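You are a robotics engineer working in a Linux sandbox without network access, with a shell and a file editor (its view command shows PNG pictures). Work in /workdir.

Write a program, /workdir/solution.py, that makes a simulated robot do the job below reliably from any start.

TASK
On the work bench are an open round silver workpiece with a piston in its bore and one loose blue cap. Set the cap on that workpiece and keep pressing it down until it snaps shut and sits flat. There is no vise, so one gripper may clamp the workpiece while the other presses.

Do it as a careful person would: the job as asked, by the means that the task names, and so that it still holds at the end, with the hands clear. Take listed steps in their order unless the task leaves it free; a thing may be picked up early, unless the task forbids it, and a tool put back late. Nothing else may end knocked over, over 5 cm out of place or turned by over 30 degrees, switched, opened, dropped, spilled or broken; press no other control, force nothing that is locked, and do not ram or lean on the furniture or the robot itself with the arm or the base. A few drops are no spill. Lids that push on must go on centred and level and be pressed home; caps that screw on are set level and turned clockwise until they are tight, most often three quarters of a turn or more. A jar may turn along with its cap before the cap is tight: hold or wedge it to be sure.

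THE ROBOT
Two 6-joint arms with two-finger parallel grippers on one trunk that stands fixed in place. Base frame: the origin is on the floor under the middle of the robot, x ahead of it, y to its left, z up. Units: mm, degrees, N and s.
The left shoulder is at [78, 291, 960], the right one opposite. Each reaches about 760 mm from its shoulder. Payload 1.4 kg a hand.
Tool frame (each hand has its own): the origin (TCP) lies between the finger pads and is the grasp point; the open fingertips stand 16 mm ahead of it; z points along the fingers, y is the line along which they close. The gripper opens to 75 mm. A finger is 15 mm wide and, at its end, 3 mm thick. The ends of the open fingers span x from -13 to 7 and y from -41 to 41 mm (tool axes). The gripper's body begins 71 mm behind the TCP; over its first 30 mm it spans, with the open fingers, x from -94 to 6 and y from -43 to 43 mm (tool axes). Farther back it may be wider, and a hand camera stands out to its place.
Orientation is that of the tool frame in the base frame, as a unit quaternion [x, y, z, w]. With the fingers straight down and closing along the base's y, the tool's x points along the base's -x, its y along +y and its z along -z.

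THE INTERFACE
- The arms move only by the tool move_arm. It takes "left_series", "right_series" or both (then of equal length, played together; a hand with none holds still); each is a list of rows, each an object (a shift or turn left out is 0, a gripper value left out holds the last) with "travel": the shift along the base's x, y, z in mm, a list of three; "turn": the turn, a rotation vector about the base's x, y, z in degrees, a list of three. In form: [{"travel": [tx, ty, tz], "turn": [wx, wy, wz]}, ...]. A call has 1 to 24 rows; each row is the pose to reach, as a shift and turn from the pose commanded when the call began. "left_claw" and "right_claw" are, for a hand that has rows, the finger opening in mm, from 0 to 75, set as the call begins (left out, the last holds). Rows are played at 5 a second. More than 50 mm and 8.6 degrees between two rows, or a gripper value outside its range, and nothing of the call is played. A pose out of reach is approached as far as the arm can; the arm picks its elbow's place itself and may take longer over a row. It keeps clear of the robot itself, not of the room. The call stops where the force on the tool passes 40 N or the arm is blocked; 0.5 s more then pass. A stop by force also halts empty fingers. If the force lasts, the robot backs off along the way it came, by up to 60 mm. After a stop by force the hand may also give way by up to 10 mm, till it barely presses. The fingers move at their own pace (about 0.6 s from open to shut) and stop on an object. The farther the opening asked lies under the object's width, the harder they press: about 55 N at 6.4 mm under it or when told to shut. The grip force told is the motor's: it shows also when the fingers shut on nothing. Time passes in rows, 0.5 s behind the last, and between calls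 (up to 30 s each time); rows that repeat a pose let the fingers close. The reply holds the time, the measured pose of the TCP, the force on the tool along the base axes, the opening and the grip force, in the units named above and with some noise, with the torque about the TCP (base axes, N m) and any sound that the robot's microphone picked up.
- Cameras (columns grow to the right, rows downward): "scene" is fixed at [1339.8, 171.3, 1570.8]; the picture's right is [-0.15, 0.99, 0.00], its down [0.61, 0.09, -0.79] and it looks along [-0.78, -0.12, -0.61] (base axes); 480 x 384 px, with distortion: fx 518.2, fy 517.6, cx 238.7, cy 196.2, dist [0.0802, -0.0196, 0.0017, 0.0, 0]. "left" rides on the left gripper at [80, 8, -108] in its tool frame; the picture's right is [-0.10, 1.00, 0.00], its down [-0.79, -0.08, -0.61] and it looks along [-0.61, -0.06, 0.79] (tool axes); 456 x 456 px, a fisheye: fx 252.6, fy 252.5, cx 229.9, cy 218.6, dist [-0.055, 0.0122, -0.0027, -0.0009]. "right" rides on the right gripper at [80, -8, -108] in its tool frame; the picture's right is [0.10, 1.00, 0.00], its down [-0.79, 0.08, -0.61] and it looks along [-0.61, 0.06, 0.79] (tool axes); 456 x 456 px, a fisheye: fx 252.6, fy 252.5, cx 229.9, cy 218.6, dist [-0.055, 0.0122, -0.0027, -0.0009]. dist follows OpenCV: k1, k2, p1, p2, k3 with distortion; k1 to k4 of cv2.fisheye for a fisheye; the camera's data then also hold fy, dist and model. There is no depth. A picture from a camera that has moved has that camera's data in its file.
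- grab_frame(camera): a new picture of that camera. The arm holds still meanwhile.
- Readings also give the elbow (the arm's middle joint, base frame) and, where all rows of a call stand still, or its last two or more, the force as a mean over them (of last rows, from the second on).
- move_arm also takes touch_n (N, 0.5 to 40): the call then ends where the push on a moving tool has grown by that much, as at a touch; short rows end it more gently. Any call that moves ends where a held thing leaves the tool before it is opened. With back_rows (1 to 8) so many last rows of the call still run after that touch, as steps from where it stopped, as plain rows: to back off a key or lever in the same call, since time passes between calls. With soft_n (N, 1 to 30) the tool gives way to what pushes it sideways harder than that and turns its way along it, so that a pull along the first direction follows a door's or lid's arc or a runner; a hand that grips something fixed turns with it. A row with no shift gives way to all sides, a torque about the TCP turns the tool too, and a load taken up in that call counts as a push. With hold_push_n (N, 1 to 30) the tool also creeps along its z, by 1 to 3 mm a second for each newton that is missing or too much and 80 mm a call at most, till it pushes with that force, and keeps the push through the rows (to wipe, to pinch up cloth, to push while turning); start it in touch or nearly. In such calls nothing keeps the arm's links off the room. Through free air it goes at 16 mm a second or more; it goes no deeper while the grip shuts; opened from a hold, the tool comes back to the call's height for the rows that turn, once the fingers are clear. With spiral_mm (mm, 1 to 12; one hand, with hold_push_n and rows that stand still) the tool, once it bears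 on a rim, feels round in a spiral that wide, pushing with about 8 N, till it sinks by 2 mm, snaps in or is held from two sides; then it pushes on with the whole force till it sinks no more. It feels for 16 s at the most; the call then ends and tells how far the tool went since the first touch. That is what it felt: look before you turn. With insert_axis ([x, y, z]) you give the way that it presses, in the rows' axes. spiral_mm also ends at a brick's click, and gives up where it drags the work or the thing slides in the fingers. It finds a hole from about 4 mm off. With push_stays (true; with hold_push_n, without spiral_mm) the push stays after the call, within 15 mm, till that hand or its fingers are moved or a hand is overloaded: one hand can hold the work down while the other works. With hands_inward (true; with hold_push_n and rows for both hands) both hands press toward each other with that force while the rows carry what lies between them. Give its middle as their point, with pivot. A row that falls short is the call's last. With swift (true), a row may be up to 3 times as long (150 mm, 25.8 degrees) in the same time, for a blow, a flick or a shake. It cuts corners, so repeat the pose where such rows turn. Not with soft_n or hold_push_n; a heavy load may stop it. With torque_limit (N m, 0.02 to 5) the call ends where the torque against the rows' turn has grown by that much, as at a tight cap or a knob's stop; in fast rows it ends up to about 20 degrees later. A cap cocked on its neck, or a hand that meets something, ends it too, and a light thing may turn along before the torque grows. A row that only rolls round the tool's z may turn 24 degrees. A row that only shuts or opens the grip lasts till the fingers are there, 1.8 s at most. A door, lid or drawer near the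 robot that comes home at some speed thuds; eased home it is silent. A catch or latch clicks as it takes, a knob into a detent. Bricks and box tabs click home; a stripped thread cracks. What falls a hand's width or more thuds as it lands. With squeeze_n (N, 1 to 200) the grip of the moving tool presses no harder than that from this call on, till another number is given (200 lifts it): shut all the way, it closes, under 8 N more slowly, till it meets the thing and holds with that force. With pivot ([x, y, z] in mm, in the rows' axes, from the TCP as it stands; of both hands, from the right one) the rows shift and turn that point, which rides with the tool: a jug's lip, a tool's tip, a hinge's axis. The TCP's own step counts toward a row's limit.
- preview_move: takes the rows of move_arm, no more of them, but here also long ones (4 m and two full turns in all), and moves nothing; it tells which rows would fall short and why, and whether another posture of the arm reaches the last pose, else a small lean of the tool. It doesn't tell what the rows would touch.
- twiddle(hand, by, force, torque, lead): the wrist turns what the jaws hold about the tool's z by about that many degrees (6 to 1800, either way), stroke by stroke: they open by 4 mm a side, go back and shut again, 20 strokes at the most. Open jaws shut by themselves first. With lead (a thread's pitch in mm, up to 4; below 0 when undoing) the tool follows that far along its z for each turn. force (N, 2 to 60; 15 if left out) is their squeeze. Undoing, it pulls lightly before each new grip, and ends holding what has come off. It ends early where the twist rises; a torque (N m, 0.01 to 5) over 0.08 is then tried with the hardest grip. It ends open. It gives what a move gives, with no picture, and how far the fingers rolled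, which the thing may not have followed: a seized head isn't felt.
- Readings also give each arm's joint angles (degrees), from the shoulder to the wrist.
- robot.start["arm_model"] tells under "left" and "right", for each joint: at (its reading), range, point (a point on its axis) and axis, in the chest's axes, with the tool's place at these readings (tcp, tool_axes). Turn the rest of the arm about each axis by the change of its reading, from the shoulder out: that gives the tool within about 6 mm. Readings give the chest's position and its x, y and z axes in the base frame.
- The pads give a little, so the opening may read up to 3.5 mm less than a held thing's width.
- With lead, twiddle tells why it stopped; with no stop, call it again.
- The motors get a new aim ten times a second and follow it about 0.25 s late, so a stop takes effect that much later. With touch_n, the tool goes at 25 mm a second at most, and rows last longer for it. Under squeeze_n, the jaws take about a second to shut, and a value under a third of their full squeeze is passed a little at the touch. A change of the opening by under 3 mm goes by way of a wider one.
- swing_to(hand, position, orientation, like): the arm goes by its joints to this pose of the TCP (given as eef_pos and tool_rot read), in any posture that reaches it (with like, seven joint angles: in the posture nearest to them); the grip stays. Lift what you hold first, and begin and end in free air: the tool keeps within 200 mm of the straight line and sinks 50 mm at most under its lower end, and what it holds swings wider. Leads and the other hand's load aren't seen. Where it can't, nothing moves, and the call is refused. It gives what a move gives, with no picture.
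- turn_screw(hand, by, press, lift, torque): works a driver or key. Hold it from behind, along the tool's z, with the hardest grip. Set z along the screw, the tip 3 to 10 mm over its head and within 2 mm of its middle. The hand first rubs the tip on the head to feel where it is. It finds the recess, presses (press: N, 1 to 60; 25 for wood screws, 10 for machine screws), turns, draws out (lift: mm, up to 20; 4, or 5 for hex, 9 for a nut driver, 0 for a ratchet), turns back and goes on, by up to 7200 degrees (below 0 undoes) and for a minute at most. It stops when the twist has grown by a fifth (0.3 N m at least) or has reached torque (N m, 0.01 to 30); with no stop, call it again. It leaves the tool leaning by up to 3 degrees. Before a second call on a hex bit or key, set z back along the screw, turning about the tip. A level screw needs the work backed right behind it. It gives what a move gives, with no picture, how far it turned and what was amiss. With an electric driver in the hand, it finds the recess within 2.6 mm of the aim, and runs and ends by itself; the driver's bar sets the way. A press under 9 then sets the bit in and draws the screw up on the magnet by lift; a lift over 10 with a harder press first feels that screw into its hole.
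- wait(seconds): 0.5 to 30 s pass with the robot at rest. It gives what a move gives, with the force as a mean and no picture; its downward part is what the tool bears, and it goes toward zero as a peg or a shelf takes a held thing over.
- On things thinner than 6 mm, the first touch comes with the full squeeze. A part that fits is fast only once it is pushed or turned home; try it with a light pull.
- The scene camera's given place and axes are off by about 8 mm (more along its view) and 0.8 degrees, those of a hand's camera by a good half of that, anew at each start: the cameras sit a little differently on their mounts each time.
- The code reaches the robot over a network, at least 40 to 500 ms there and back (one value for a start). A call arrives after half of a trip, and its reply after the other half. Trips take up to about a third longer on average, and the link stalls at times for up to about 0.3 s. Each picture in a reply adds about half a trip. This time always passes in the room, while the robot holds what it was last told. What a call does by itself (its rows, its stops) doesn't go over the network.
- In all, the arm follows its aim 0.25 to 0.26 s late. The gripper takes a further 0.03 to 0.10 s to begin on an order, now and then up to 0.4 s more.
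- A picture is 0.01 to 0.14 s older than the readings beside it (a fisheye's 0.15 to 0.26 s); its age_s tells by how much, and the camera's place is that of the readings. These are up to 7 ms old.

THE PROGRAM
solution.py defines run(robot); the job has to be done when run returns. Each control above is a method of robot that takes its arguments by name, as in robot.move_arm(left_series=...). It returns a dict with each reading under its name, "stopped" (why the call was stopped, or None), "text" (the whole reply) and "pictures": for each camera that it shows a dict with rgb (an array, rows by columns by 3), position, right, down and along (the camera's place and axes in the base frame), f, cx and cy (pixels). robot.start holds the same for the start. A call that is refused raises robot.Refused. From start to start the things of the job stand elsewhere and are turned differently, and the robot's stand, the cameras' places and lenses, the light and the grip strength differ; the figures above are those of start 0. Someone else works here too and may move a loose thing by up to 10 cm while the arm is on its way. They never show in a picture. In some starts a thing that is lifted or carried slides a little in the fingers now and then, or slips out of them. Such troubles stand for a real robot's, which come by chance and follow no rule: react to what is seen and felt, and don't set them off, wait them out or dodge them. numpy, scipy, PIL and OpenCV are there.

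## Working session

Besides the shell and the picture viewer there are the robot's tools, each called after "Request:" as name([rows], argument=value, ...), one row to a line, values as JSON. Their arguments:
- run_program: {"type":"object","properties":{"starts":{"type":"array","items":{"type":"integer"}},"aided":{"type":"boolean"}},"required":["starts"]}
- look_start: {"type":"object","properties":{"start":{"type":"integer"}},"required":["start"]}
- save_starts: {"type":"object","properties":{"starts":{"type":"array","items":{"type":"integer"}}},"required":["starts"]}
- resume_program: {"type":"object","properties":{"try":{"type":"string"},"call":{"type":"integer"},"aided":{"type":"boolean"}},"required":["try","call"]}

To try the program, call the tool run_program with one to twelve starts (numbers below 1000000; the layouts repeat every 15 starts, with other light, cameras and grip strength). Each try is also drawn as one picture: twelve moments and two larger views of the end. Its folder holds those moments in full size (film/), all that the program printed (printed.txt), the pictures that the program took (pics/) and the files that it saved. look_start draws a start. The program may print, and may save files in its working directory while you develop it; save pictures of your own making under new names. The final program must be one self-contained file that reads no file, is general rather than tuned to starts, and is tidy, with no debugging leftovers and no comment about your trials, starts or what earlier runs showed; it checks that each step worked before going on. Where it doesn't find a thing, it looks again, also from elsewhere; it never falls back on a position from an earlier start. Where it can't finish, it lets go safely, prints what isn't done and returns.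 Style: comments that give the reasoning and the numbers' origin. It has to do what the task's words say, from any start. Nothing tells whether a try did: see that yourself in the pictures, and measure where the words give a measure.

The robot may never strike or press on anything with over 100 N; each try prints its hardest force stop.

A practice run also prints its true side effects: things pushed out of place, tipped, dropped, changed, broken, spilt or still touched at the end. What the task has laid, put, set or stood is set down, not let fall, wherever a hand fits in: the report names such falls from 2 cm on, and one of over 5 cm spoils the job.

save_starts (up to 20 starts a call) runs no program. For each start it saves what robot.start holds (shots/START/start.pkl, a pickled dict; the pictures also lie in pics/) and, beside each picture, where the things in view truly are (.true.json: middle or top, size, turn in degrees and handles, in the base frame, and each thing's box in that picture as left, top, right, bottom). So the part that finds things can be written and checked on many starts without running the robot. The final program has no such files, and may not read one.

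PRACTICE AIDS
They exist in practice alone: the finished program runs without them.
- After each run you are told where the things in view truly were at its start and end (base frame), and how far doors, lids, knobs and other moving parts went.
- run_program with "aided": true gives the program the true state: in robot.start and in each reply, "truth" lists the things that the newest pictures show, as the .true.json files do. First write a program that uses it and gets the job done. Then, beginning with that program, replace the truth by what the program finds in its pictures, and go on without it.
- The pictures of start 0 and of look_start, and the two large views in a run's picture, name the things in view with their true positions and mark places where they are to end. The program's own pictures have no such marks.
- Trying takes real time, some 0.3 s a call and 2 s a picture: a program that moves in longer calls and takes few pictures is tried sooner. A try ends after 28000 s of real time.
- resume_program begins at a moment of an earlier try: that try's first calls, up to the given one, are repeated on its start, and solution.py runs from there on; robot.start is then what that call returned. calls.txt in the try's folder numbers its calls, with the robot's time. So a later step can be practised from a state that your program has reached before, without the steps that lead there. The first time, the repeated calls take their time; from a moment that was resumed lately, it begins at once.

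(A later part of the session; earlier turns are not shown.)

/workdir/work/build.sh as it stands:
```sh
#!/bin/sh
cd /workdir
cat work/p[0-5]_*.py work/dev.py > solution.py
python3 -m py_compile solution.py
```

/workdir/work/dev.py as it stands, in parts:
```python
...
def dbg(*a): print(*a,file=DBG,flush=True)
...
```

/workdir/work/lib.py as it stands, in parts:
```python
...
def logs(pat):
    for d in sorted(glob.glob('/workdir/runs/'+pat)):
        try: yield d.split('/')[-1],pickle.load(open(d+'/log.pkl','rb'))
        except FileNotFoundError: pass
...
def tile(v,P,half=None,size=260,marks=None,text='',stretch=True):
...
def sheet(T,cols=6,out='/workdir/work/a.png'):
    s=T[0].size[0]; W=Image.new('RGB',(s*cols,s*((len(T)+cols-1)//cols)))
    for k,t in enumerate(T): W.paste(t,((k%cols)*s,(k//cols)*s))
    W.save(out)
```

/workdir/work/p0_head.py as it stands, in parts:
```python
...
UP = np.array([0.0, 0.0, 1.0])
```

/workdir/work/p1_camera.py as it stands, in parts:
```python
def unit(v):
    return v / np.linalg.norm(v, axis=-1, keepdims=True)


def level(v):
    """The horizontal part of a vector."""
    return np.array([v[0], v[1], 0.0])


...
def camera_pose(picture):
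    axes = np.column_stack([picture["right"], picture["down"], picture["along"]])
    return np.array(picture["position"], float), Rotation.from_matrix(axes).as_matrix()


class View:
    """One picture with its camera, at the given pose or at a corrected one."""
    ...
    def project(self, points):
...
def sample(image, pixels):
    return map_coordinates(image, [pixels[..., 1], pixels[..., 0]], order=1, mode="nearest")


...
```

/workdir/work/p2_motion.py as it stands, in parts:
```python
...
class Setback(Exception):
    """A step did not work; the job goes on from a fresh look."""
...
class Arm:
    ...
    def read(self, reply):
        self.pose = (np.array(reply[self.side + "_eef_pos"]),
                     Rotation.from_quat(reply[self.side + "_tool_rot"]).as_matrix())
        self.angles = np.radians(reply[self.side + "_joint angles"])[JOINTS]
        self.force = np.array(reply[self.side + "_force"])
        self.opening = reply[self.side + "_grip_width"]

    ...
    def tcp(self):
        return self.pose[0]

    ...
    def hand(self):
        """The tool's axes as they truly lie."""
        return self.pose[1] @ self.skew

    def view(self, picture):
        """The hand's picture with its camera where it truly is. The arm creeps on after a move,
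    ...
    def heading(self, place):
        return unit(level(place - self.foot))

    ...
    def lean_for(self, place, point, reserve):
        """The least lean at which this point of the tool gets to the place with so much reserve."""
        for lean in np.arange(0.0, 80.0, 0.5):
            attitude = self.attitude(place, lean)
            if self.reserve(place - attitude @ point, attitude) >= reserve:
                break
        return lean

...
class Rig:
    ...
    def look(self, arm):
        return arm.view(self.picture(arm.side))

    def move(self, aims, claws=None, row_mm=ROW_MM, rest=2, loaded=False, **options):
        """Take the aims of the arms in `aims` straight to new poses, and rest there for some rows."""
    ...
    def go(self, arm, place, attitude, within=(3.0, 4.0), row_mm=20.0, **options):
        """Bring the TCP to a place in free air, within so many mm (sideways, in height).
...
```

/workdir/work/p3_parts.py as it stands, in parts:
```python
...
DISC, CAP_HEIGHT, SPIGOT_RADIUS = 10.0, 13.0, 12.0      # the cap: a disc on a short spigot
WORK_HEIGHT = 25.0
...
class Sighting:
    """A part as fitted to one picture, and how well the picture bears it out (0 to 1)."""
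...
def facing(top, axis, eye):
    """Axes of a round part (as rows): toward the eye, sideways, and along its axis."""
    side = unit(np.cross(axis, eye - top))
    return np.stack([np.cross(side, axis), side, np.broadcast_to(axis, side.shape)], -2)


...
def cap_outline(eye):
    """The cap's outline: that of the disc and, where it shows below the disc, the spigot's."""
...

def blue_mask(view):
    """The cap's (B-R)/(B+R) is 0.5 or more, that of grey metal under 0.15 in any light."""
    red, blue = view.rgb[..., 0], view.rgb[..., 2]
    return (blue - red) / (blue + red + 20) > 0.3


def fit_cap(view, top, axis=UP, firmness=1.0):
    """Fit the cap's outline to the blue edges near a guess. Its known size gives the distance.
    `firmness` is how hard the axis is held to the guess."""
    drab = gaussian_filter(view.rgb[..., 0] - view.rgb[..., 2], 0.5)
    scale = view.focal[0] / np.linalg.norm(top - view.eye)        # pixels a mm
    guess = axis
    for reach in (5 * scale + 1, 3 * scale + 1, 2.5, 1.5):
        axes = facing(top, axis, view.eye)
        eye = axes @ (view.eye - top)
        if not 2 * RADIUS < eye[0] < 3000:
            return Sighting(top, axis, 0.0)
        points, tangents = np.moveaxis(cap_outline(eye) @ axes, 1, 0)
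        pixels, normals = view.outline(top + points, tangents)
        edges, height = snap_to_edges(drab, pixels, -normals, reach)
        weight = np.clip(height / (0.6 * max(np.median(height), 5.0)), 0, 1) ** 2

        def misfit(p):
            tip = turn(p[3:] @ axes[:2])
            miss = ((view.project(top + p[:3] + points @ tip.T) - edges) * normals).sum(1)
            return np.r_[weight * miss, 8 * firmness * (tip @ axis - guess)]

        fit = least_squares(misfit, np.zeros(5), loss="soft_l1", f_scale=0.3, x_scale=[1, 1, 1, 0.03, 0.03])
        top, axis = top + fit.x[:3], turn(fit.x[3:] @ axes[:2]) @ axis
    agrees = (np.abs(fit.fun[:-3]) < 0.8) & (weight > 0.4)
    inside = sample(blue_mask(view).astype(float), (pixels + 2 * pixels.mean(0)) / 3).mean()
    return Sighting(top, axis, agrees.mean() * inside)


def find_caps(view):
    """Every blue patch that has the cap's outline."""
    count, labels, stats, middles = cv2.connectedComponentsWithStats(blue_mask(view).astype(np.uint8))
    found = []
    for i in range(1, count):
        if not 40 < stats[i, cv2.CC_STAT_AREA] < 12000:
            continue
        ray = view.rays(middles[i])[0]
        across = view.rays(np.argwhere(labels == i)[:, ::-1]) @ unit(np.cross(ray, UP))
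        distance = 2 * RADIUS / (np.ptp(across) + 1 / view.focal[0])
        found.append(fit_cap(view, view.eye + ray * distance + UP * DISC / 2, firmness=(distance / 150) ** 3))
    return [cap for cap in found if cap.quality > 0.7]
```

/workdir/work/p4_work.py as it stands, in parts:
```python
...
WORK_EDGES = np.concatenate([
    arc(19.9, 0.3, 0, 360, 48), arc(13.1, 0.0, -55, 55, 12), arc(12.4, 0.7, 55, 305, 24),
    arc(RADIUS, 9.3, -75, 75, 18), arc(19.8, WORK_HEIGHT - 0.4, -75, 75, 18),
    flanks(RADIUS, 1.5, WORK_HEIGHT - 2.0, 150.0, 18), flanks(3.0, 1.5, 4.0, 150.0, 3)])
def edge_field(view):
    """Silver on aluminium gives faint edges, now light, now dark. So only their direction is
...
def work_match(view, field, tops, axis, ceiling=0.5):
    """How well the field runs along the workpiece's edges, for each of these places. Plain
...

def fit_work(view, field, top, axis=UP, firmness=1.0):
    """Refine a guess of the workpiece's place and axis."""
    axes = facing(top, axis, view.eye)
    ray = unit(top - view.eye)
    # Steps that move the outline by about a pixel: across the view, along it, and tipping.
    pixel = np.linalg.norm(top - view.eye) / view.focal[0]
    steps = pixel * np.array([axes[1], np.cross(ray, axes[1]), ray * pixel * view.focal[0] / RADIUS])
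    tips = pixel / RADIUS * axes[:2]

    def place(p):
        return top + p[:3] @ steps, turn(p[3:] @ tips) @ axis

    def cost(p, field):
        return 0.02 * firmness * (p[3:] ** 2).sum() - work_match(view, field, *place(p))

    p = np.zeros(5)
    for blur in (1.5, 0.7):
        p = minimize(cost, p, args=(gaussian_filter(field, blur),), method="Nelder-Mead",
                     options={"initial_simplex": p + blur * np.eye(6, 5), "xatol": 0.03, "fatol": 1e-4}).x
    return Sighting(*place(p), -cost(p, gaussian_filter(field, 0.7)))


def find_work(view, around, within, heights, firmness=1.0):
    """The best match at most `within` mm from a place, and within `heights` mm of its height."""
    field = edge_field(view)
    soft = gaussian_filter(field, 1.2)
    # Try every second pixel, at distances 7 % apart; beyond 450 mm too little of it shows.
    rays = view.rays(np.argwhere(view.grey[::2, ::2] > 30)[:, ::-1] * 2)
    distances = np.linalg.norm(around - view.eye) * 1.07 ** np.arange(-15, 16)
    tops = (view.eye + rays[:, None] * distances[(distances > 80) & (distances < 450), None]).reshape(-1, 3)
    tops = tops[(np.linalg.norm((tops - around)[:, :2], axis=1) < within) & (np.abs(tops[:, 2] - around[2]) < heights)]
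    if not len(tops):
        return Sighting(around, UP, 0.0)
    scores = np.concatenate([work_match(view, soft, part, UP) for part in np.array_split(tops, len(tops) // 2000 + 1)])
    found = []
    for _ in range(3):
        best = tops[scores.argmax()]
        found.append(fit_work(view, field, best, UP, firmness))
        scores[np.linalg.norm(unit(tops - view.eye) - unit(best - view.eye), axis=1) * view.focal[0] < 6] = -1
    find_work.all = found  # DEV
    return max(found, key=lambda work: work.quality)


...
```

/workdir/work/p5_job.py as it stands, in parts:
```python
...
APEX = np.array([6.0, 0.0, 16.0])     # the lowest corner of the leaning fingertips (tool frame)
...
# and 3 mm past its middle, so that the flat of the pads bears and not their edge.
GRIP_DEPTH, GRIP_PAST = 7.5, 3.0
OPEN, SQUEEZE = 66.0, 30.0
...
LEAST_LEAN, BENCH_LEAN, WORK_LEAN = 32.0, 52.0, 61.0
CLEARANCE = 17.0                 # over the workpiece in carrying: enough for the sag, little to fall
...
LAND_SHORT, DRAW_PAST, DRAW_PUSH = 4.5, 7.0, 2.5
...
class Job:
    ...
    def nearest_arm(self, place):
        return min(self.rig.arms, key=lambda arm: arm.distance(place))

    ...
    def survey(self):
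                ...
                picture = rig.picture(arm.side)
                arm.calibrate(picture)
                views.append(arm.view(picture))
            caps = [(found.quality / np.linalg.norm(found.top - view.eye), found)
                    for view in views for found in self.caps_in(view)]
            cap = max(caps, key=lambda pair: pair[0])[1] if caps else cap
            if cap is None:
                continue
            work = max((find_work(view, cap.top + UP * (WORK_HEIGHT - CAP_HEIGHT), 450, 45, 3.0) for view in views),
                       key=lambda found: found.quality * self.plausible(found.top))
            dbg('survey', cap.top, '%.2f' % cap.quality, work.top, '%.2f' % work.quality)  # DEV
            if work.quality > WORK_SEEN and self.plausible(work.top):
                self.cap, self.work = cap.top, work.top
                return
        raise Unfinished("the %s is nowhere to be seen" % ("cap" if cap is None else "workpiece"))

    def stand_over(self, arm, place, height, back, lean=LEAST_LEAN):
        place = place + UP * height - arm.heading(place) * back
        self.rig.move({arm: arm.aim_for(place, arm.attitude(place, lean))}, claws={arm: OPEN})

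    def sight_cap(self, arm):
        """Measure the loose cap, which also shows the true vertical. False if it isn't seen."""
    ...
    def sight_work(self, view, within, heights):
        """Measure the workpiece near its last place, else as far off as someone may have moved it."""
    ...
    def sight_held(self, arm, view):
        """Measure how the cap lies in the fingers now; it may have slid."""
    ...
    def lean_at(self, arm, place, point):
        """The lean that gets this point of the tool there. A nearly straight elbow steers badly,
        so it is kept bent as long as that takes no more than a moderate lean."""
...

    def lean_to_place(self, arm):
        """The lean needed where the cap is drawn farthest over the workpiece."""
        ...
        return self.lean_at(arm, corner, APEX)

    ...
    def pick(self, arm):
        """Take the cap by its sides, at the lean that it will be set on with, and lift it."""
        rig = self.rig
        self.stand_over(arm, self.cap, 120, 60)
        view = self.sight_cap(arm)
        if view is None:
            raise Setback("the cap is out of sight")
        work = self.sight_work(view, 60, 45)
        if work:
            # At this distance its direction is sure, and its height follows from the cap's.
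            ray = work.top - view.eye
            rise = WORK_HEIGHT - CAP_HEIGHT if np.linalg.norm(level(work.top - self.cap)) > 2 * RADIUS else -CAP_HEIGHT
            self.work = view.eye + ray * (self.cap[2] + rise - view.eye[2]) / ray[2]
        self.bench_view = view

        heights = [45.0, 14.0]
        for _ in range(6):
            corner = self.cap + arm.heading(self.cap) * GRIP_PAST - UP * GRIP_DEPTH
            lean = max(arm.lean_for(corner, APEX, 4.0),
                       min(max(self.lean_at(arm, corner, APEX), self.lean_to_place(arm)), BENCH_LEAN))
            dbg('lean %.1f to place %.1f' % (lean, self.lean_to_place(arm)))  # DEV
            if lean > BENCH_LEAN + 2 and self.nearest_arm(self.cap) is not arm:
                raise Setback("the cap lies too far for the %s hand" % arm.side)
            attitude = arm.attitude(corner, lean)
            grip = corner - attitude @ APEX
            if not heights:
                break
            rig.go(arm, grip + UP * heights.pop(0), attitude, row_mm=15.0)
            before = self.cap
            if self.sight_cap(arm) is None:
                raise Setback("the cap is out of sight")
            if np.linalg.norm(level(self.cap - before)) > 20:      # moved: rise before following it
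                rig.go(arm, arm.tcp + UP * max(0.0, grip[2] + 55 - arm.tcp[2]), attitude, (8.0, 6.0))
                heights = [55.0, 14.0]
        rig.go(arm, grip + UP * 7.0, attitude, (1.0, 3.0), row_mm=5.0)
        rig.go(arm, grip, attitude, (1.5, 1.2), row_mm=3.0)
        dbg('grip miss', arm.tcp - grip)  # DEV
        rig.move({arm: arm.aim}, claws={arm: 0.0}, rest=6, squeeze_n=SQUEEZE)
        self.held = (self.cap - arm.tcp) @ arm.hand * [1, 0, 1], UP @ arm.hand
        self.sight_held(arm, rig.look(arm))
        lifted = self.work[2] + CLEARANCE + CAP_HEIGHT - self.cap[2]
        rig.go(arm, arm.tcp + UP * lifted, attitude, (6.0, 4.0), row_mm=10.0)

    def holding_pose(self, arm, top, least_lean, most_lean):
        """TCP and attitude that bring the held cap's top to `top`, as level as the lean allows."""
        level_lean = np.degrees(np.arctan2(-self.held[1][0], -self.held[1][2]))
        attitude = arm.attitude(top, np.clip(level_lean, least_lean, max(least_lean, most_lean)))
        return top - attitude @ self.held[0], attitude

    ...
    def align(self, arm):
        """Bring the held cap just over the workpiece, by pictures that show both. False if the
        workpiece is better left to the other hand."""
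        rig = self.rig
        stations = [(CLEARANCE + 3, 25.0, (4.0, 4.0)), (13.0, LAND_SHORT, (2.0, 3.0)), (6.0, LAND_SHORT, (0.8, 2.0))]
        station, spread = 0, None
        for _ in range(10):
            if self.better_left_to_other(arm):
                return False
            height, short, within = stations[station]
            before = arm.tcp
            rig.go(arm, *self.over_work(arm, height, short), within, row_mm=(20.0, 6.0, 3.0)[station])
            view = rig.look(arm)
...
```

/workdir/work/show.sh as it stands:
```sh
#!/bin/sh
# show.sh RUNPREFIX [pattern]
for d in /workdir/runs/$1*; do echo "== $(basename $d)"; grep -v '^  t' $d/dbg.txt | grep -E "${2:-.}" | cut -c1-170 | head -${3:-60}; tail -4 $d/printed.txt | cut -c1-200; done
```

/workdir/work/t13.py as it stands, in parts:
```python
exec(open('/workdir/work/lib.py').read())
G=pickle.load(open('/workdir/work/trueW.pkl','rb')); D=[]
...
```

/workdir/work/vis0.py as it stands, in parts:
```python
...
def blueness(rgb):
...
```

View /workdir/work/a.png

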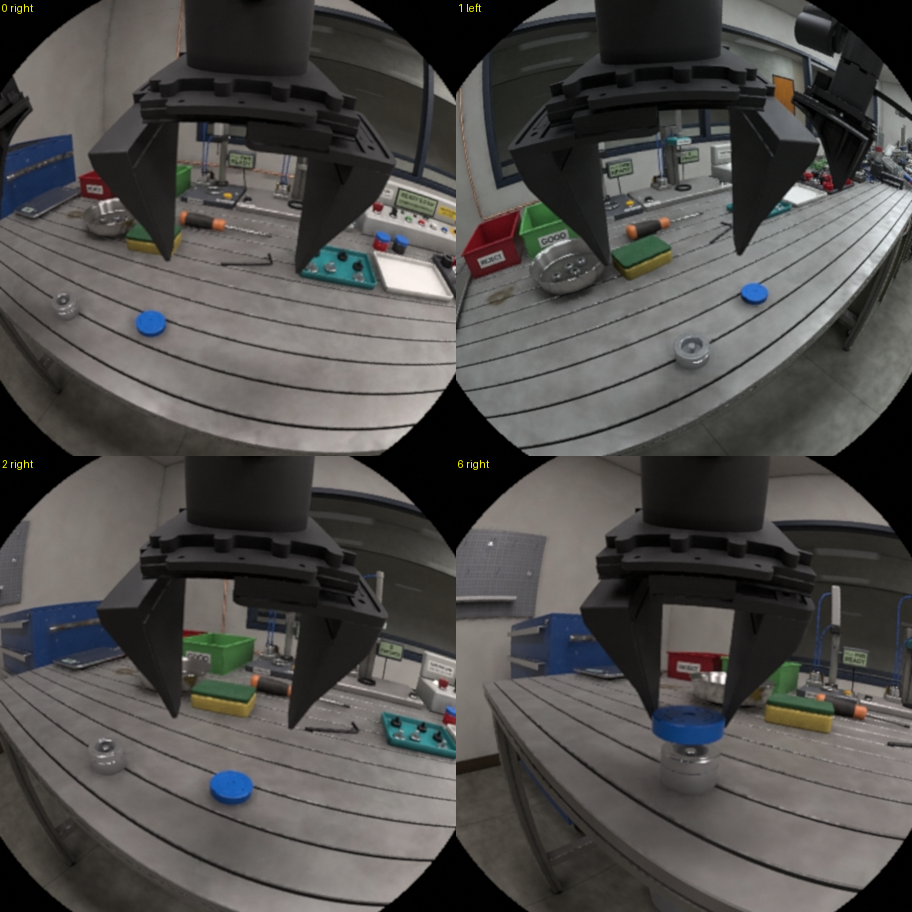

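```bash
cd /workdir/work; cat >> lib.py <<'E'
def view_of(e):
    """View with the arm's calibration as logged"""
    pic=e['pic']
    if e['name']=='scene': return View(pic)
    a=e['arms'][e['name']]; eye,ea=camera_pose(pic); axes=ea@a['camera'][1].T; tcp=eye-axes@a['camera'][0]; hand=axes@a['skew']
    return View(pic,(tcp+hand@(a['camera'][0]+a['camera'][1]@a['mount']),hand@a['camera'][1]))
def wmarks(v,w,col='red'):
    edges=WORK_EDGES@facing(w.top,w.axis,v.eye); return (v.project(w.top+edges[:,0]),col)
E
cat > t14.py <<'E'
exec(open('/workdir/work/lib.py').read())
L=dict(logs('018*'))['018_start3']
T=[]
for i in (0,1,2,6):
    v=view_of(L[i]); W=np.array([573,50,810.])
    w=find_work(v,W-[0,0,14],450 if i<6 else 40,45 if i<6 else 15,3.)
    print(i,[(f.top,round(f.quality,2)) for f in find_work.all])
    g=fit_work(v,edge_field(v),v.eye+unit(w.top-v.eye)*np.linalg.norm(W-v.eye),UP,3.); print('   ',g.top,g.quality)
    T+= [tile(v,g.top-UP*10,size=300),tile(v,g.top-UP*10,size=300,marks=[wmarks(v,w)]),tile(v,g.top-UP*10,size=300,marks=[wmarks(v,g,'lime')])]
sheet(T,3)
E
python3 t14.py
```

```text
0 [(array([640.9, 183.8, 689.2]), np.float64(0.74)), (array([482.2,   2.9, 785.9]), np.float64(0.49)), (array([494.9,  49.9, 720.7]), np.float64(0.48))]
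    [641.  184.1 689. ] 0.7401999009917609
1 [(array([581.6,  51.3, 791.7]), np.float64(0.74)), (array([584.8,  48.2, 772.2]), np.float64(0.68)), (array([ 472.4, -135.2,  813.4]), np.float64(0.48))]
    [581.4  51.4 792. ] 0.7352808326674728
2 [(array([649.6, 175.7, 719. ]), np.float64(0.71)), (array([612. , 107. , 769.5]), np.float64(0.63)), (array([481.6,  16.4, 780. ]), np.float64(0.46))]
    [574.8  54.8 806.8] 0.6905220754886675
6 [(array([578.5,  55.3, 809.1]), np.float64(0.52)), (array([577.7,  55.1, 794.7]), np.float64(0.49)), (array([573.8,  53.7, 782. ]), np.float64(0.42))]
    [578.4  55.2 809.1] 0.5241180012732037
```

View /workdir/work/a.png

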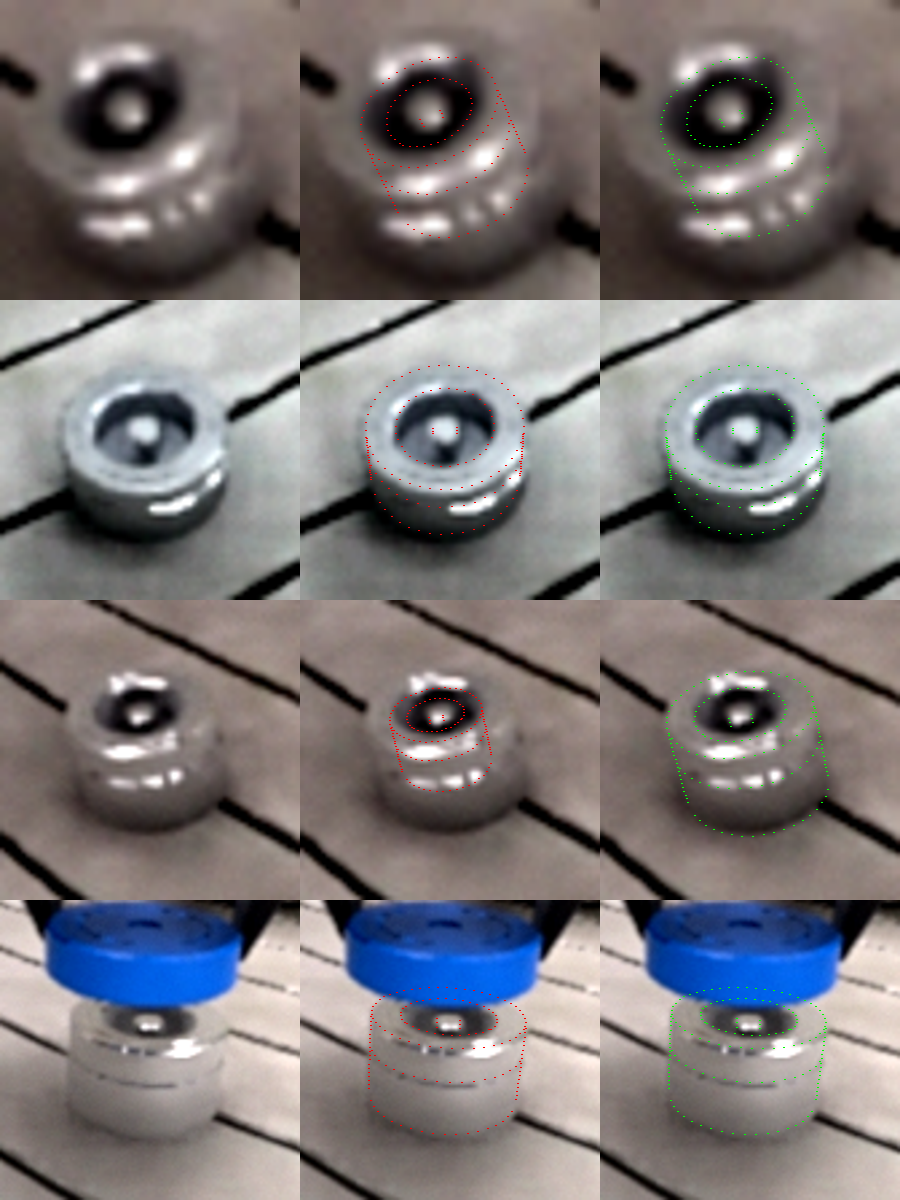

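```bash
cd /workdir/work; python3 - <<'E'
s=open('p4_work.py').read()
s=s.replace('''def fit_work(view, field, top, axis=UP, firmness=1.0):
    """Refine a guess of the workpiece's place and axis."""
''','''def fit_work(view, field, top, height, leeway, firmness):
    """Refine a guess of the workpiece's place. Its bore looks much like the whole of it farther
    off, so its top is held within `leeway` mm of the height expected."""
    axis = UP
''')
s=s.replace('''        return 0.02 * firmness * (p[3:] ** 2).sum() - work_match(view, field, *place(p))
''','''        top, axis = place(p)
        return (0.02 * firmness * (p[3:] ** 2).sum() + 0.05 * ((top[2] - height) / leeway) ** 4
                - work_match(view, field, top, axis))
''')
s=s.replace('''    return Sighting(*place(p), -cost(p, gaussian_filter(field, 0.7)))
''','''    # What the held cap hides does not count against it.
    top, axis = place(p)
    shown = sample((field != 0).astype(float), view.project(top + WORK_EDGES[:, 0] @ facing(top, axis, view.eye)))
    return Sighting(top, axis, -cost(p, gaussian_filter(field, 0.7)) / max(shown.mean(), 0.7))
''')
s=s.replace("fit_work(view, field, best, UP, firmness)","fit_work(view, field, best, around[2], heights, firmness)")
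open('p4_work.py','w').write(s)
s=open('p5_job.py').read()
s=s.replace("450, 45, 3.0)","450, 30, 3.0)").replace("self.sight_work(view, 60, 45)","self.sight_work(view, 60, 25)")
s=s.replace('''        work = self.sight_work(view, 60, 25)
''','''        self.work[2] = self.cap[2] + WORK_HEIGHT - CAP_HEIGHT
        work = self.sight_work(view, 60, 15)
''')
open('p5_job.py','w').write(s)
E
sed -i 's/g=fit_work(.*/g=w/' t14.py; python3 t14.py; sh build.sh
```

```text
0 [(array([596.1,  95.4, 768.3]), np.float64(0.61)), (array([482.2,   2.8, 786.1]), np.float64(0.47)), (array([483.5,   5.2, 778.1]), np.float64(0.46))]
1 [(array([581.5,  51.4, 791.9]), np.float64(0.67)), (array([584.2,  48.6, 773.3]), np.float64(0.6)), (array([ 472.2, -141.9,  807.1]), np.float64(0.47))]
2 [(array([615.2, 130.6, 755.3]), np.float64(0.62)), (array([611.3, 105.8, 770.4]), np.float64(0.61)), (array([481.6,  16.3, 780.2]), np.float64(0.45))]
6 [(array([579.3,  55.9, 808.5]), np.float64(0.59)), (array([577.7,  55.1, 794.7]), np.float64(0.43)), (array([570.9,  51.4, 784.8]), np.float64(0.36))]
```

Request:
run_program(starts=[3,7], aided=true)

```text
start 3: the program crashed; ended at 46 s after 23 calls; force stops 0; side effects: capped silver/cap is still touched; picture: runs/019_start3/film.png
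truly, at the start (base frame, mm): capped workpiece middle [573.0, 50.0, 797.0], turned -90.0 degrees; fitted piston middle [573.0, 50.0, 800.0], turned -170.0 degrees; cap middle [610.0, -80.0, 791.0], turned -90.0 degrees
truly, at the end (base frame, mm): capped workpiece middle [573.0, 50.0, 797.0], turned -90.0 degrees; cap middle [549.0, 34.0, 828.0], turned -78.0 degrees; fitted piston middle [573.0, 50.0, 800.0], turned -170.0 degrees; sponge middle [793.0, 20.0, 801.0]; nut middle [811.0, 142.0, 803.0], turned -65.0 degrees; steel parts dish middle [828.0, 150.0, 806.0], turned -90.0 degrees; nut middle [816.0, 178.0, 803.0], turned -90.0 degrees; nut middle [841.0, 126.0, 803.0], turned -15.0 degrees; nut middle [835.0, 151.0, 803.0], turned -40.0 degrees; hex key middle [810.0, -160.0, 787.0], turned -70.0 degrees; cross screwdriver middle [903.0, -90.0, 800.0], turned -86.0 degrees
Traceback (most recent call last):
  File "solution.py", line 897, in run
    Job(robot).do()
    ~~~~~~~~~~~~~^^
  File "solution.py", line 882, in do
    if not self.align(arm):
           ~~~~~~~~~~^^^^^
  File "solution.py", line 781, in align
    raise Setback("the workpiece is out of sight")
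<run_path>.Setback: the workpiece is out of sight

start 7: the program crashed; ended at 35 s after 21 calls; force stops 0; side effects: capped silver/cap is still touched; picture: runs/019_start7/film.png
truly, at the start (base frame, mm): capped workpiece middle [621.0, 50.0, 797.0], turned -90.0 degrees; fitted piston middle [621.0, 50.0, 800.0], turned -170.0 degrees; cap middle [660.0, -80.0, 791.0], turned -90.0 degrees
truly, at the end (base frame, mm): capped workpiece middle [621.0, 50.0, 797.0], turned -90.0 degrees; cap middle [660.0, -80.0, 792.0], turned -90.0 degrees; fitted piston middle [621.0, 50.0, 800.0], turned -170.0 degrees; sponge middle [841.0, 20.0, 801.0]; hex key middle [860.0, -160.0, 787.0], turned -70.0 degrees; piston middle [862.0, -278.0, 798.0], turned -90.0 degrees; cross screwdriver middle [951.0, -90.0, 800.0], turned -86.0 degrees; steel parts dish middle [876.0, 150.0, 806.0], turned -90.0 degrees; piston middle [876.0, -314.0, 798.0], turned -90.0 degrees; nut middle [864.0, 178.0, 803.0], turned -90.0 degrees; piston middle [922.0, -284.0, 798.0], turned -90.0 degrees; piston tray middle [895.0, -330.0, 793.0], turned -90.0 degrees; piston middle [859.0, -370.0, 798.0], turned -90.0 degrees; piston middle [927.0, -345.0, 798.0], turned -90.0 degrees; piston middle [901.0, -376.0, 798.0], turned -90.0 degrees
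Traceback (most recent call last):
  File "solution.py", line 897, in run
    Job(robot).do()
    ~~~~~~~~~~~~~^^
  File "solution.py", line 881, in do
    self.pick(arm)
    ~~~~~~~~~^^^^^
  File "solution.py", line 749, in pick
    self.sight_held(arm, rig.look(arm))
    ~~~~~~~~~~~~~~~^^^^^^^^^^^^^^^^^^^^
  File "solution.py", line 687, in sight_held
    raise Setback("the cap does not show between the fingers")
<run_path>.Setback: the cap does not show between the fingers
```

```bash
cd /workdir/work; sh show.sh 019 . 30; cat > t15.py <<'E'
exec(open('/workdir/work/lib.py').read())
T=[]
for n,L in logs(sys.argv[1]):
    for i in [int(a) for a in sys.argv[2].split(',')]:
        im=Image.fromarray(L[i]['pic']['rgb']).rotate(180).crop((100,130,356,386)).resize((400,400),Image.BICUBIC); ImageDraw.Draw(im).text((2,2),'%s %d %s'%(n,i,L[i]['name']),fill='yellow'); T.append(im)
sheet(T,min(3,len(T)))
E
python3 t15.py '019*' -2,-1
```

```text
== 019_start3
[pic 0] mount right [ 3.6  1.3 -1.7] 0.95
[pic 1] mount left [-5.4 -2.7  0.8] 0.95
survey [617.6 -72.7 785.4] 0.95 [578.   47.3 790.5] 0.72
[pic 2] cap [616.3 -77.9 792. ] [ 0.4 -1.2] 1.00 skew [ 1.1  0.1 -0.7]
work [576.   53.4 803.8] [-0.8 -0.3] 0.66
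lean 40.0 to place 40.0
[pic 3] cap [615.8 -79.9 795.5] [0.4 0.8] 1.00 skew [ 0.6 -0.6 -0.3]
lean 40.5 to place 40.5
[pic 4] cap [615.4 -79.4 795.9] [0.1 0.2] 1.00 skew [ 0.5 -0.8 -0.2]
lean 41.0 to place 41.0
grip miss [-0.3 -0.2 -0.1]
[pic 5] held [1.8 0.  6.4] [-0.4 -0.6] 0.55
[pic 6] held [1.9 0.  6. ] [0.5 0.1] 0.54
work [563.   46.4 791.9] [0.1 0.1] 0.37
work [437.9  64.2 790.5] [-0.3 -0.1] 0.42
           ~~~~~~~~~~^^^^^
  File "solution.py", line 781, in align
    raise Setback("the workpiece is out of sight")
<run_path>.Setback: the workpiece is out of sight
== 019_start7
[pic 0] mount right [ 1.2 -6.4 -1.7] 0.97
[pic 1] mount left [-8.7 -2.5 -1.1] 0.94
survey [ 685.  -115.6  762.4] 0.82 [624.1  42.6 791.7] 0.66
[pic 2] cap [665.  -68.  800.7] [-4.2  0.3] 0.99 skew [-1.2  3.9  0.9]
work [622.3  60.7 813.7] [-0.2 -1.3] 0.55
work [622.3  60.7 813.7] [-0.2 -1.3] 0.55
lean 45.0 to place 45.0
[pic 3] cap [661.5 -66.9 815. ] [-1.8 -0.5] 1.00 skew [-1.3  5.8  1. ]
lean 43.5 to place 43.5
[pic 4] cap [660.7 -66.6 815.1] [-0.4 -0.1] 1.00 skew [-1.3  6.1  1. ]
lean 43.0 to place 43.0
grip miss [-0.7  0.1 -0.4]
[pic 5] 
    ~~~~~~~~~~~~~~~^^^^^^^^^^^^^^^^^^^^
  File "solution.py", line 687, in sight_held
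    raise Setback("the cap does not show between the fingers")
<run_path>.Setback: the cap does not show between the fingers
```

View /workdir/work/a.png

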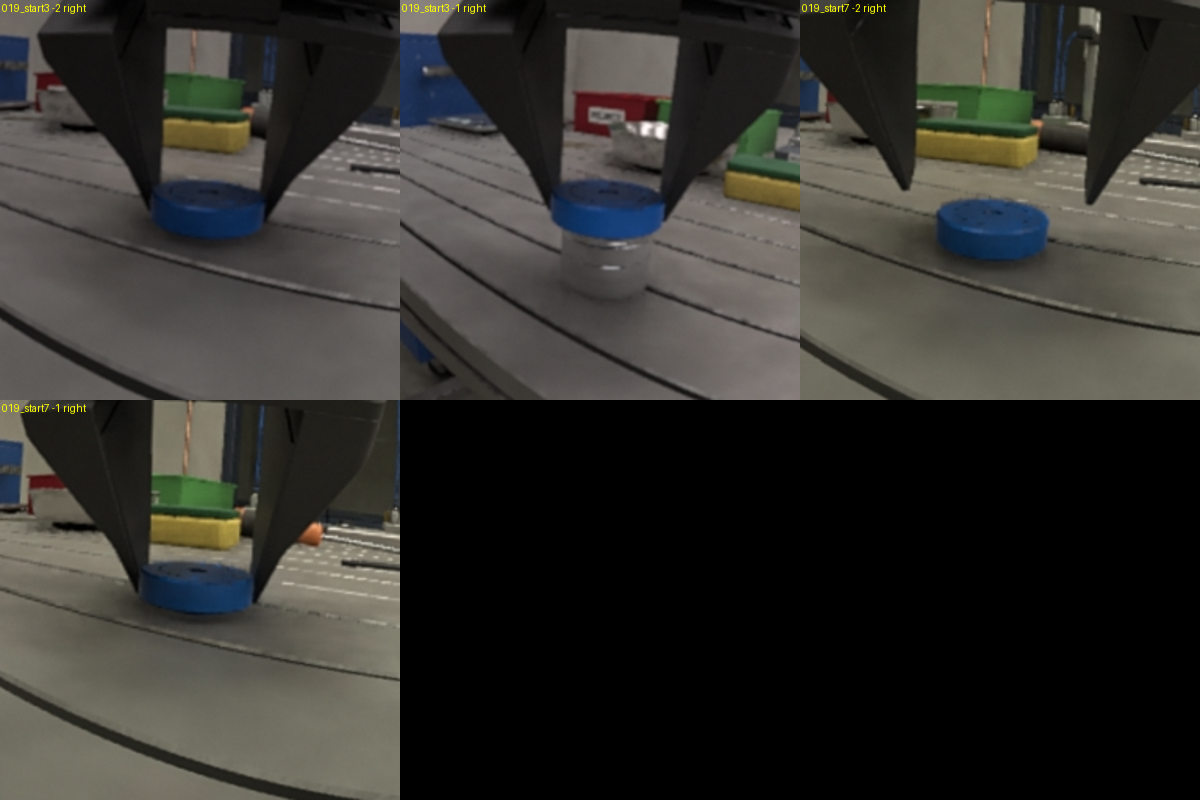

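```bash
cd /workdir/work; cat >> lib.py <<'E'
def tool_of(e):
    a=e['arms'][e['name']]; eye,ea=camera_pose(e['pic']); axes=ea@a['camera'][1].T; return eye-axes@a['camera'][0],axes@a['skew']
def cmarks(v,c,col='red'):
    axes=facing(c.top,c.axis,v.eye); return (v.project(c.top+cap_outline(axes@(v.eye-c.top))[:,0]@axes),col)
class Fake:
    def __init__(s,v,img): s.__dict__=dict(v.__dict__); s.project=v.project; s.rgb=np.repeat(img[...,None],3,2)
E
cat > t16.py <<'E'
exec(open('/workdir/work/lib.py').read())
T=[]
for n,L in list(logs('018*'))+list(logs('019*')):
    e=L[5]; v=view_of(e); tcp,hand=tool_of(e)
    top=tcp+hand@[4.9,0,7.3]
    c=fit_cap(v,top,UP,.3); print(n,(c.top-tcp)@hand,c.quality,[( (f.top-tcp)@hand,f.quality) for f in find_caps(v)])
    r,g,b=np.moveaxis(v.rgb,2,0)
    px=v.project(top).astype(int); print(v.rgb[px[1]-12:px[1]+25:3,px[0]+10].astype(int).tolist())
    T+=[tile(v,top-UP*5,size=300,marks=[cmarks(v,c)]),tile(Fake(v,np.clip(b-r+30,1,255)),top-UP*5,size=300),tile(Fake(v,np.clip(200*(b-r)/(b+r+20)+50,1,255)),top-UP*5,size=300),tile(Fake(v,blue_mask(v)*250.+1),top-UP*5,size=300,stretch=False)]
sheet(T,4)
E
python3 t16.py
```

```text
018_start3 [4.9 0.1 7.3] 0.9222047799522968 [(array([4.9, 0.1, 7.3]), np.float64(0.9220920474809989))]
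[[32, 58, 104], [49, 71, 118], [38, 54, 88], [40, 54, 85], [38, 49, 73], [37, 46, 68], [36, 48, 73], [47, 54, 73], [109, 104, 100], [130, 121, 113], [133, 123, 113], [130, 121, 111], [129, 120, 113]]
019_start3 [1.8 0.  6.4] 0.5471498935952698 []
[[9, 33, 66], [11, 35, 69], [14, 37, 73], [42, 59, 94], [27, 35, 53], [30, 38, 54], [31, 39, 54], [32, 39, 56], [32, 40, 55], [96, 94, 97], [109, 102, 95], [113, 106, 96], [114, 107, 98]]
019_start7 [-0.2 -0.1  7.2] 0.47531500062083687 []
[[12, 38, 67], [15, 41, 68], [17, 41, 69], [19, 44, 73], [20, 49, 84], [41, 58, 81], [48, 56, 68], [48, 55, 63], [53, 58, 63], [109, 108, 99], [140, 134, 117], [139, 132, 110], [74, 65, 35]]
```

View /workdir/work/a.png

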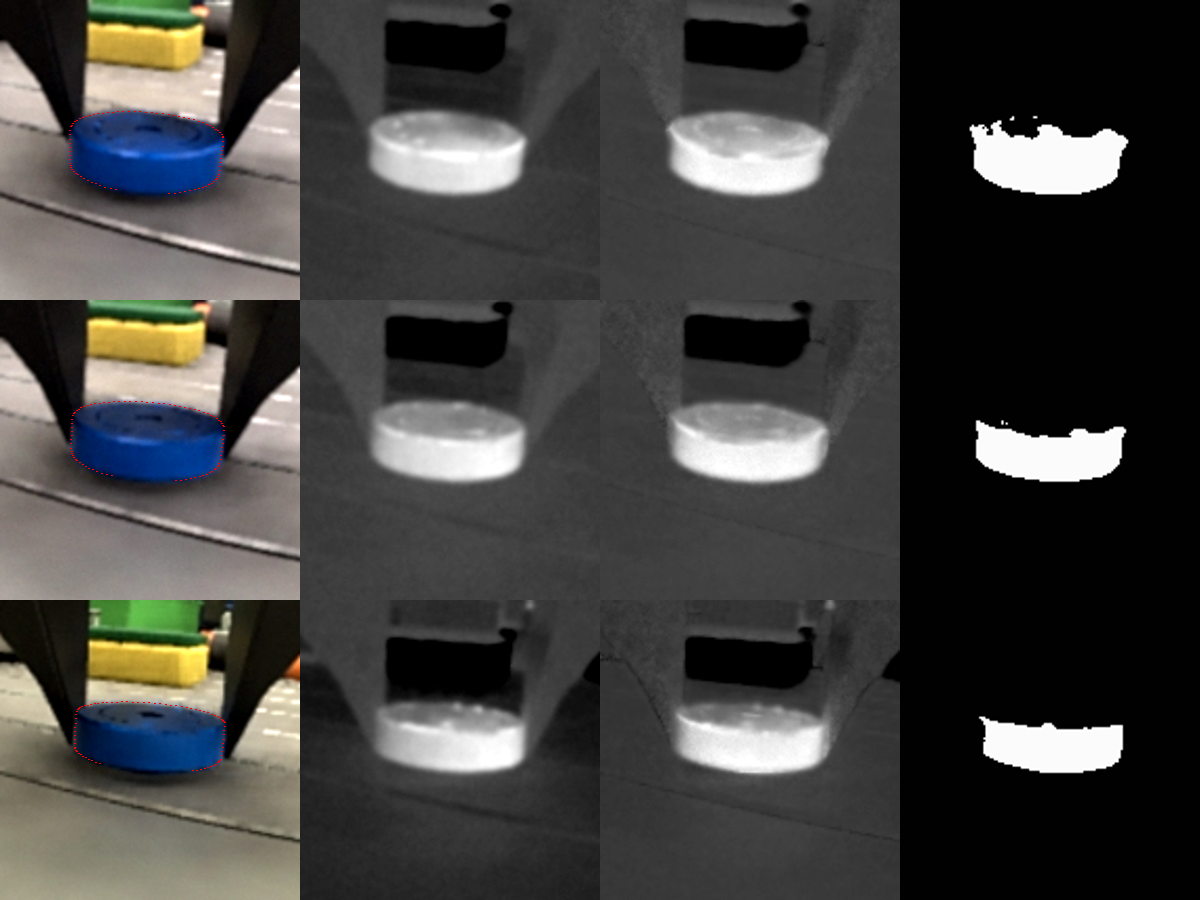

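```bash
cd /workdir; for d in runs/019*; do sed -n '/pic 3/,$p' $d/dbg.txt | cut -c1-150; done
```

```text
[pic 3] cap [615.8 -79.9 795.5] [0.4 0.8] 1.00 skew [ 0.6 -0.6 -0.3]
lean 40.5 to place 40.5
  t 22.4 r at [613.5 -79.8 825.7] err [0.3 1.1 7.7] [ 0.3 -0.6  0.2] F [-3.1 -1.1  1. ] w 66.0 q3 68
  t 24.2 r at [613.  -80.2 820.2] err [0.1 1.6 6.8] [ 0.2 -0.2  0.2] F [-1.9  0.1  0.8] w 66.0 q3 68
[pic 4] cap [615.4 -79.4 795.9] [0.1 0.2] 1.00 skew [ 0.5 -0.8 -0.2]
lean 41.0 to place 41.0
  t 26.8 r at [614.2 -79.7 816.6] err [1.5 2.6 8.4] [ 0.3 -0.6  0.2] F [-0.4 -0.2  1.3] w 66.0 q3 68
  t 28.6 r at [613.3 -80.  813.5] err [1.8 2.9 8.4] [ 0.3 -0.6  0.2] F [0.5 0.6 1.2] w 66.0 q3 69
  t 30.3 r at [612.4 -80.5 808.3] err [1.4 2.8 8.7] [ 0.3 -0.6  0.2] F [0.6 0.  1.9] w 66.0 q3 70
  t 31.9 r at [612.8 -80.8 806.9] err [1.6 2.5 9.6] [ 0.3 -0.6  0.2] F [0.7 0.7 2.1] w 66.0 q3 70
  t 33.5 r at [612.4 -80.7 804.3] err [1.3 2.4 8.5] [ 0.3 -0.4  0.2] F [-0.8  0.4  1. ] w 66.0 q3 70
grip miss [-0.3 -0.2 -0.1]
  t 37.2 r at [613.1 -80.4 802.2] err [2.  2.7 6.4] [ 0.3 -0.8  0.2] F [-1.9  0.7  1.9] w 38.8 q3 70
[pic 5] held [1.8 0.  6.4] [-0.4 -0.6] 0.55
  t 40.4 r at [608.8 -81.6 826.5] err [ -4.6  -1.  -13.9] [-0.4  1.5  0.2] F [-0.4  0.6 -1.3] w 38.8 q3 67
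  t 42.3 r at [615.2 -79.1 841.1] err [-2.   0.6 -5.3] [-0.1  0.7  0.2] F [-0.6  0.1 -1.1] w 38.8 q3 64
  t 45.1 r at [551.   36.1 840.5] err [-2.  -1.4 -2.5] [-0.1  0.3  0. ] F [-3.9 -2.2 -1.1] w 38.8 q3 66
[pic 6] held [1.9 0.  6. ] [0.5 0.1] 0.54
work [563.   46.4 791.9] [0.1 0.1] 0.37
work [437.9  64.2 790.5] [-0.3 -0.1] 0.42
[pic 3] cap [661.5 -66.9 815. ] [-1.8 -0.5] 1.00 skew [-1.3  5.8  1. ]
lean 43.5 to place 43.5
  t 22.5 r at [653.4 -71.7 821.6] err [ -4.7  -3.5 -15.7] [-0.6  2.  -0.1] F [ 5.5  2.7 -0.6] w 66.0 q3 61
  t 24.4 r at [658.8 -67.7 836.7] err [-3.  -2.3 -6.6] [-0.2  0.9 -0. ] F [-5.2 -2.5 -0.7] w 66.0 q3 59
[pic 4] cap [660.7 -66.6 815.1] [-0.4 -0.1] 1.00 skew [-1.3  6.1  1. ]
lean 43.0 to place 43.0
  t 26.1 r at [658.9 -66.9 836.4] err [-1.9 -1.5 -3.8] [-0.1  0.8  0.2] F [ 3.6  0.3 -0.8] w 66.0 q3 59
  t 27.6 r at [657.2 -67.5 831.6] err [-2.4 -1.4 -5. ] [-0.2  1.   0.1] F [2.7 0.4 0.4] w 66.0 q3 60
  t 29.0 r at [658.  -67.2 830.9] err [-1.8 -0.8 -0.8] [-0.1  0.8  0.2] F [ 0.2 -0.5  0.9] w 66.0 q3 60
  t 30.5 r at [657.9 -66.8 827.7] err [-1.5  0.1  0.5] [0.  0.6 0. ] F [1.  0.4 1.4] w 66.0 q3 60
  t 31.8 r at [656.7 -67.7 823. ] err [-2.3  0.  -1.6] [-0.1  0.7  0.2] F [1.3 0.6 1. ] w 66.0 q3 61
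grip miss [-0.7  0.1 -0.4]
  t 35.0 r at [656.3 -68.3 821.4] err [-2.7 -0.6 -3.2] [-0.4  0.6  0. ] F [-5.9 -3.3 -0.3] w 38.8 q3 62
[pic 5] 
```

```bash
cd /workdir/work; python3 - <<'E'
s=open('p3_parts.py').read()
a=s.index('def blue_mask'); b=s.index('def fit_cap')
s=s[:a]+'''def blueness(view):
    """(B-R)/(B+R), less the picture's colour cast. It is about 0.6 on the cap's side, 0.2 or more
    on its top, which mirrors the room, and under 0.1 on grey metal."""
    red, blue = view.rgb[..., 0], view.rgb[..., 2]
    ratio = (blue - red) / (blue + red + 20)
    return ratio - np.median(ratio[view.grey > 60])


'''+s[b:]
s=s.replace("inside = sample(blue_mask(view).astype(float), (pixels + 2 * pixels.mean(0)) / 3).mean()","inside = (sample(blueness(view), (pixels + 2 * pixels.mean(0)) / 3) > 0.12).mean()")
s=s.replace("cv2.connectedComponentsWithStats(blue_mask(view).astype(np.uint8))","cv2.connectedComponentsWithStats((blueness(view) > 0.28).astype(np.uint8))")
open('p3_parts.py','w').write(s)
s=open('p4_work.py').read()
s=s.replace('''    tops = tops[(np.linalg.norm((tops - around)[:, :2], axis=1) < within) & (np.abs(tops[:, 2] - around[2]) < heights)]
''','''    tops = tops[(np.linalg.norm((tops - around)[:, :2], axis=1) < within)
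                & (np.abs(tops[:, 2] - around[2]) < heights + 0.035 * abs(view.eye[2] - around[2]))]
''')
open('p4_work.py','w').write(s)
s=open('p5_job.py').read()
a=s.index("        self.stand_over(arm, self.cap, 120, 60)"); b=s.index("    def holding_pose")
s=s[:a]+'''        self.stand_over(arm, self.cap, 120, 60)
        self.bench_view = self.sight_both(arm)
        heights = [48.0, 18.0]
        for _ in range(8):
            corner = self.cap + arm.heading(self.cap) * GRIP_PAST - UP * GRIP_DEPTH
            lean = max(arm.lean_for(corner, APEX, 4.0),
                       min(max(self.lean_at(arm, corner, APEX), self.lean_to_place(arm)), BENCH_LEAN))
            dbg('lean %.1f to place %.1f' % (lean, self.lean_to_place(arm)))  # DEV
            if lean > BENCH_LEAN + 2 and self.nearest_arm(self.cap) is not arm:
                raise Setback("the cap lies too far for the %s hand" % arm.side)
            attitude = arm.attitude(corner, lean)
            grip = corner - attitude @ APEX
            if heights:
                rig.go(arm, grip + UP * heights.pop(0), attitude, row_mm=15.0)
                before = self.cap
                self.sight_both(arm)
                if np.linalg.norm(level(self.cap - before)) > 20:      # moved: rise before following it
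                    rig.go(arm, arm.tcp + UP * max(0.0, grip[2] + 55 - arm.tcp[2]), attitude, (8.0, 6.0))
                    heights = [55.0, 18.0]
                continue
            rig.go(arm, grip + UP * 7.0, attitude, (1.0, 3.0), row_mm=5.0)
            rig.go(arm, grip + UP * 0.5, attitude, (1.5, 1.2), row_mm=3.0)
            dbg('grip miss', arm.tcp - grip)  # DEV
            rig.move({arm: arm.aim}, claws={arm: 0.0}, rest=6, squeeze_n=SQUEEZE)
            self.held = (self.cap - arm.tcp) @ arm.hand * [1, 0, 1], UP @ arm.hand
            self.sight_held(arm, rig.look(arm))
            dbg('depth %.1f past %.1f' % self.bite())  # DEV
            if abs(self.bite()[0] - GRIP_DEPTH) < 2.0:
                lifted = self.work[2] + CLEARANCE + CAP_HEIGHT - self.cap[2]
                return rig.go(arm, arm.tcp + UP * lifted, attitude, (6.0, 4.0), row_mm=10.0)
            # The arm has crept while the fingers shut.
            self.held = None
            rig.move({arm: arm.aim}, claws={arm: OPEN}, rest=3)
            self.sight_both(arm)
        raise Setback("the fingers get no good hold of the cap")

    def bite(self):
        """How far below the held cap's top the fingers' corner is, and how far past its middle."""
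        corner, axis = APEX - self.held[0], self.held[1]
        return -corner @ axis, corner @ np.cross([0.0, 1.0, 0.0], axis)

    def sight_both(self, arm):
        view = self.sight_cap(arm)
        if view is None:
            raise Setback("the cap is out of sight")
        self.work[2] = self.cap[2] + WORK_HEIGHT - CAP_HEIGHT       # both stand on the bench
        if view.eye[2] - self.work[2] > 40:
            work = self.sight_work(view, 60, 5)
            self.work = work.top if work else self.work
        return view

'''+s[b:]
s=s.replace("GRIP_DEPTH, GRIP_PAST = 7.5, 3.0","GRIP_DEPTH, GRIP_PAST = 7.3, 2.0")
s=s.replace("(CLEARANCE + 3, 25.0, (4.0, 4.0))","(CLEARANCE + 3, LAND_SHORT, (4.0, 3.0))")
open('p5_job.py','w').write(s)
E
sh build.sh
```

```text
(no output)
```

Request:
run_program(starts=[3,7], aided=true)

```text
start 3: the program ran to its end; ended at 123 s after 67 calls; force stops 0; side effects: none; picture: runs/020_start3/film.png
truly, at the start (base frame, mm): capped workpiece middle [573.0, 50.0, 797.0], turned -90.0 degrees; fitted piston middle [573.0, 50.0, 800.0], turned -170.0 degrees; cap middle [610.0, -80.0, 791.0], turned -90.0 degrees
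truly, at the end (base frame, mm): capped workpiece middle [587.0, 61.0, 797.0], turned -89.0 degrees; cap middle [587.0, 61.0, 813.0], turned -78.0 degrees; fitted piston middle [586.0, 61.0, 800.0], turned -168.0 degrees
truly, parts that move: kitchen scale tare button slides from 0 (shut) to 2 (open) mm: -0 at the start, -0 to -0 on the way, -0 at the end

start 7: the program crashed; ended at 62 s after 38 calls; force stops 0; side effects: capped silver/cap is still touched; picture: runs/020_start7/film.png
truly, at the start (base frame, mm): capped workpiece middle [621.0, 50.0, 797.0], turned -90.0 degrees; fitted piston middle [621.0, 50.0, 800.0], turned -170.0 degrees; cap middle [660.0, -80.0, 791.0], turned -90.0 degrees
truly, at the end (base frame, mm): capped workpiece middle [621.0, 50.0, 797.0], turned -90.0 degrees; cap middle [617.0, 45.0, 822.0], turned -78.0 degrees; fitted piston middle [621.0, 50.0, 800.0], turned -170.0 degrees; sponge middle [841.0, 20.0, 801.0]; steel parts dish middle [876.0, 150.0, 806.0], turned -90.0 degrees; nut middle [864.0, 178.0, 803.0], turned -90.0 degrees; hex key middle [860.0, -160.0, 787.0], turned -70.0 degrees; cross screwdriver middle [951.0, -90.0, 800.0], turned -86.0 degrees; kitchen scale tare button middle [825.0, 440.0, 804.0], slid to -0.0 (shut 0.0, open 2.0)
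truly, parts that move: kitchen scale tare button slides from 0 (shut) to 2 (open) mm: -0 at the start, -0 to -0 on the way, -0 at the end
Traceback (most recent call last):
  File "solution.py", line 910, in run
    Job(robot).do()
    ~~~~~~~~~~~~~^^
  File "solution.py", line 895, in do
    if not self.align(arm):
           ~~~~~~~~~~^^^^^
  File "solution.py", line 794, in align
    raise Setback("the workpiece is out of sight")
<run_path>.Setback: the workpiece is out of sight
```

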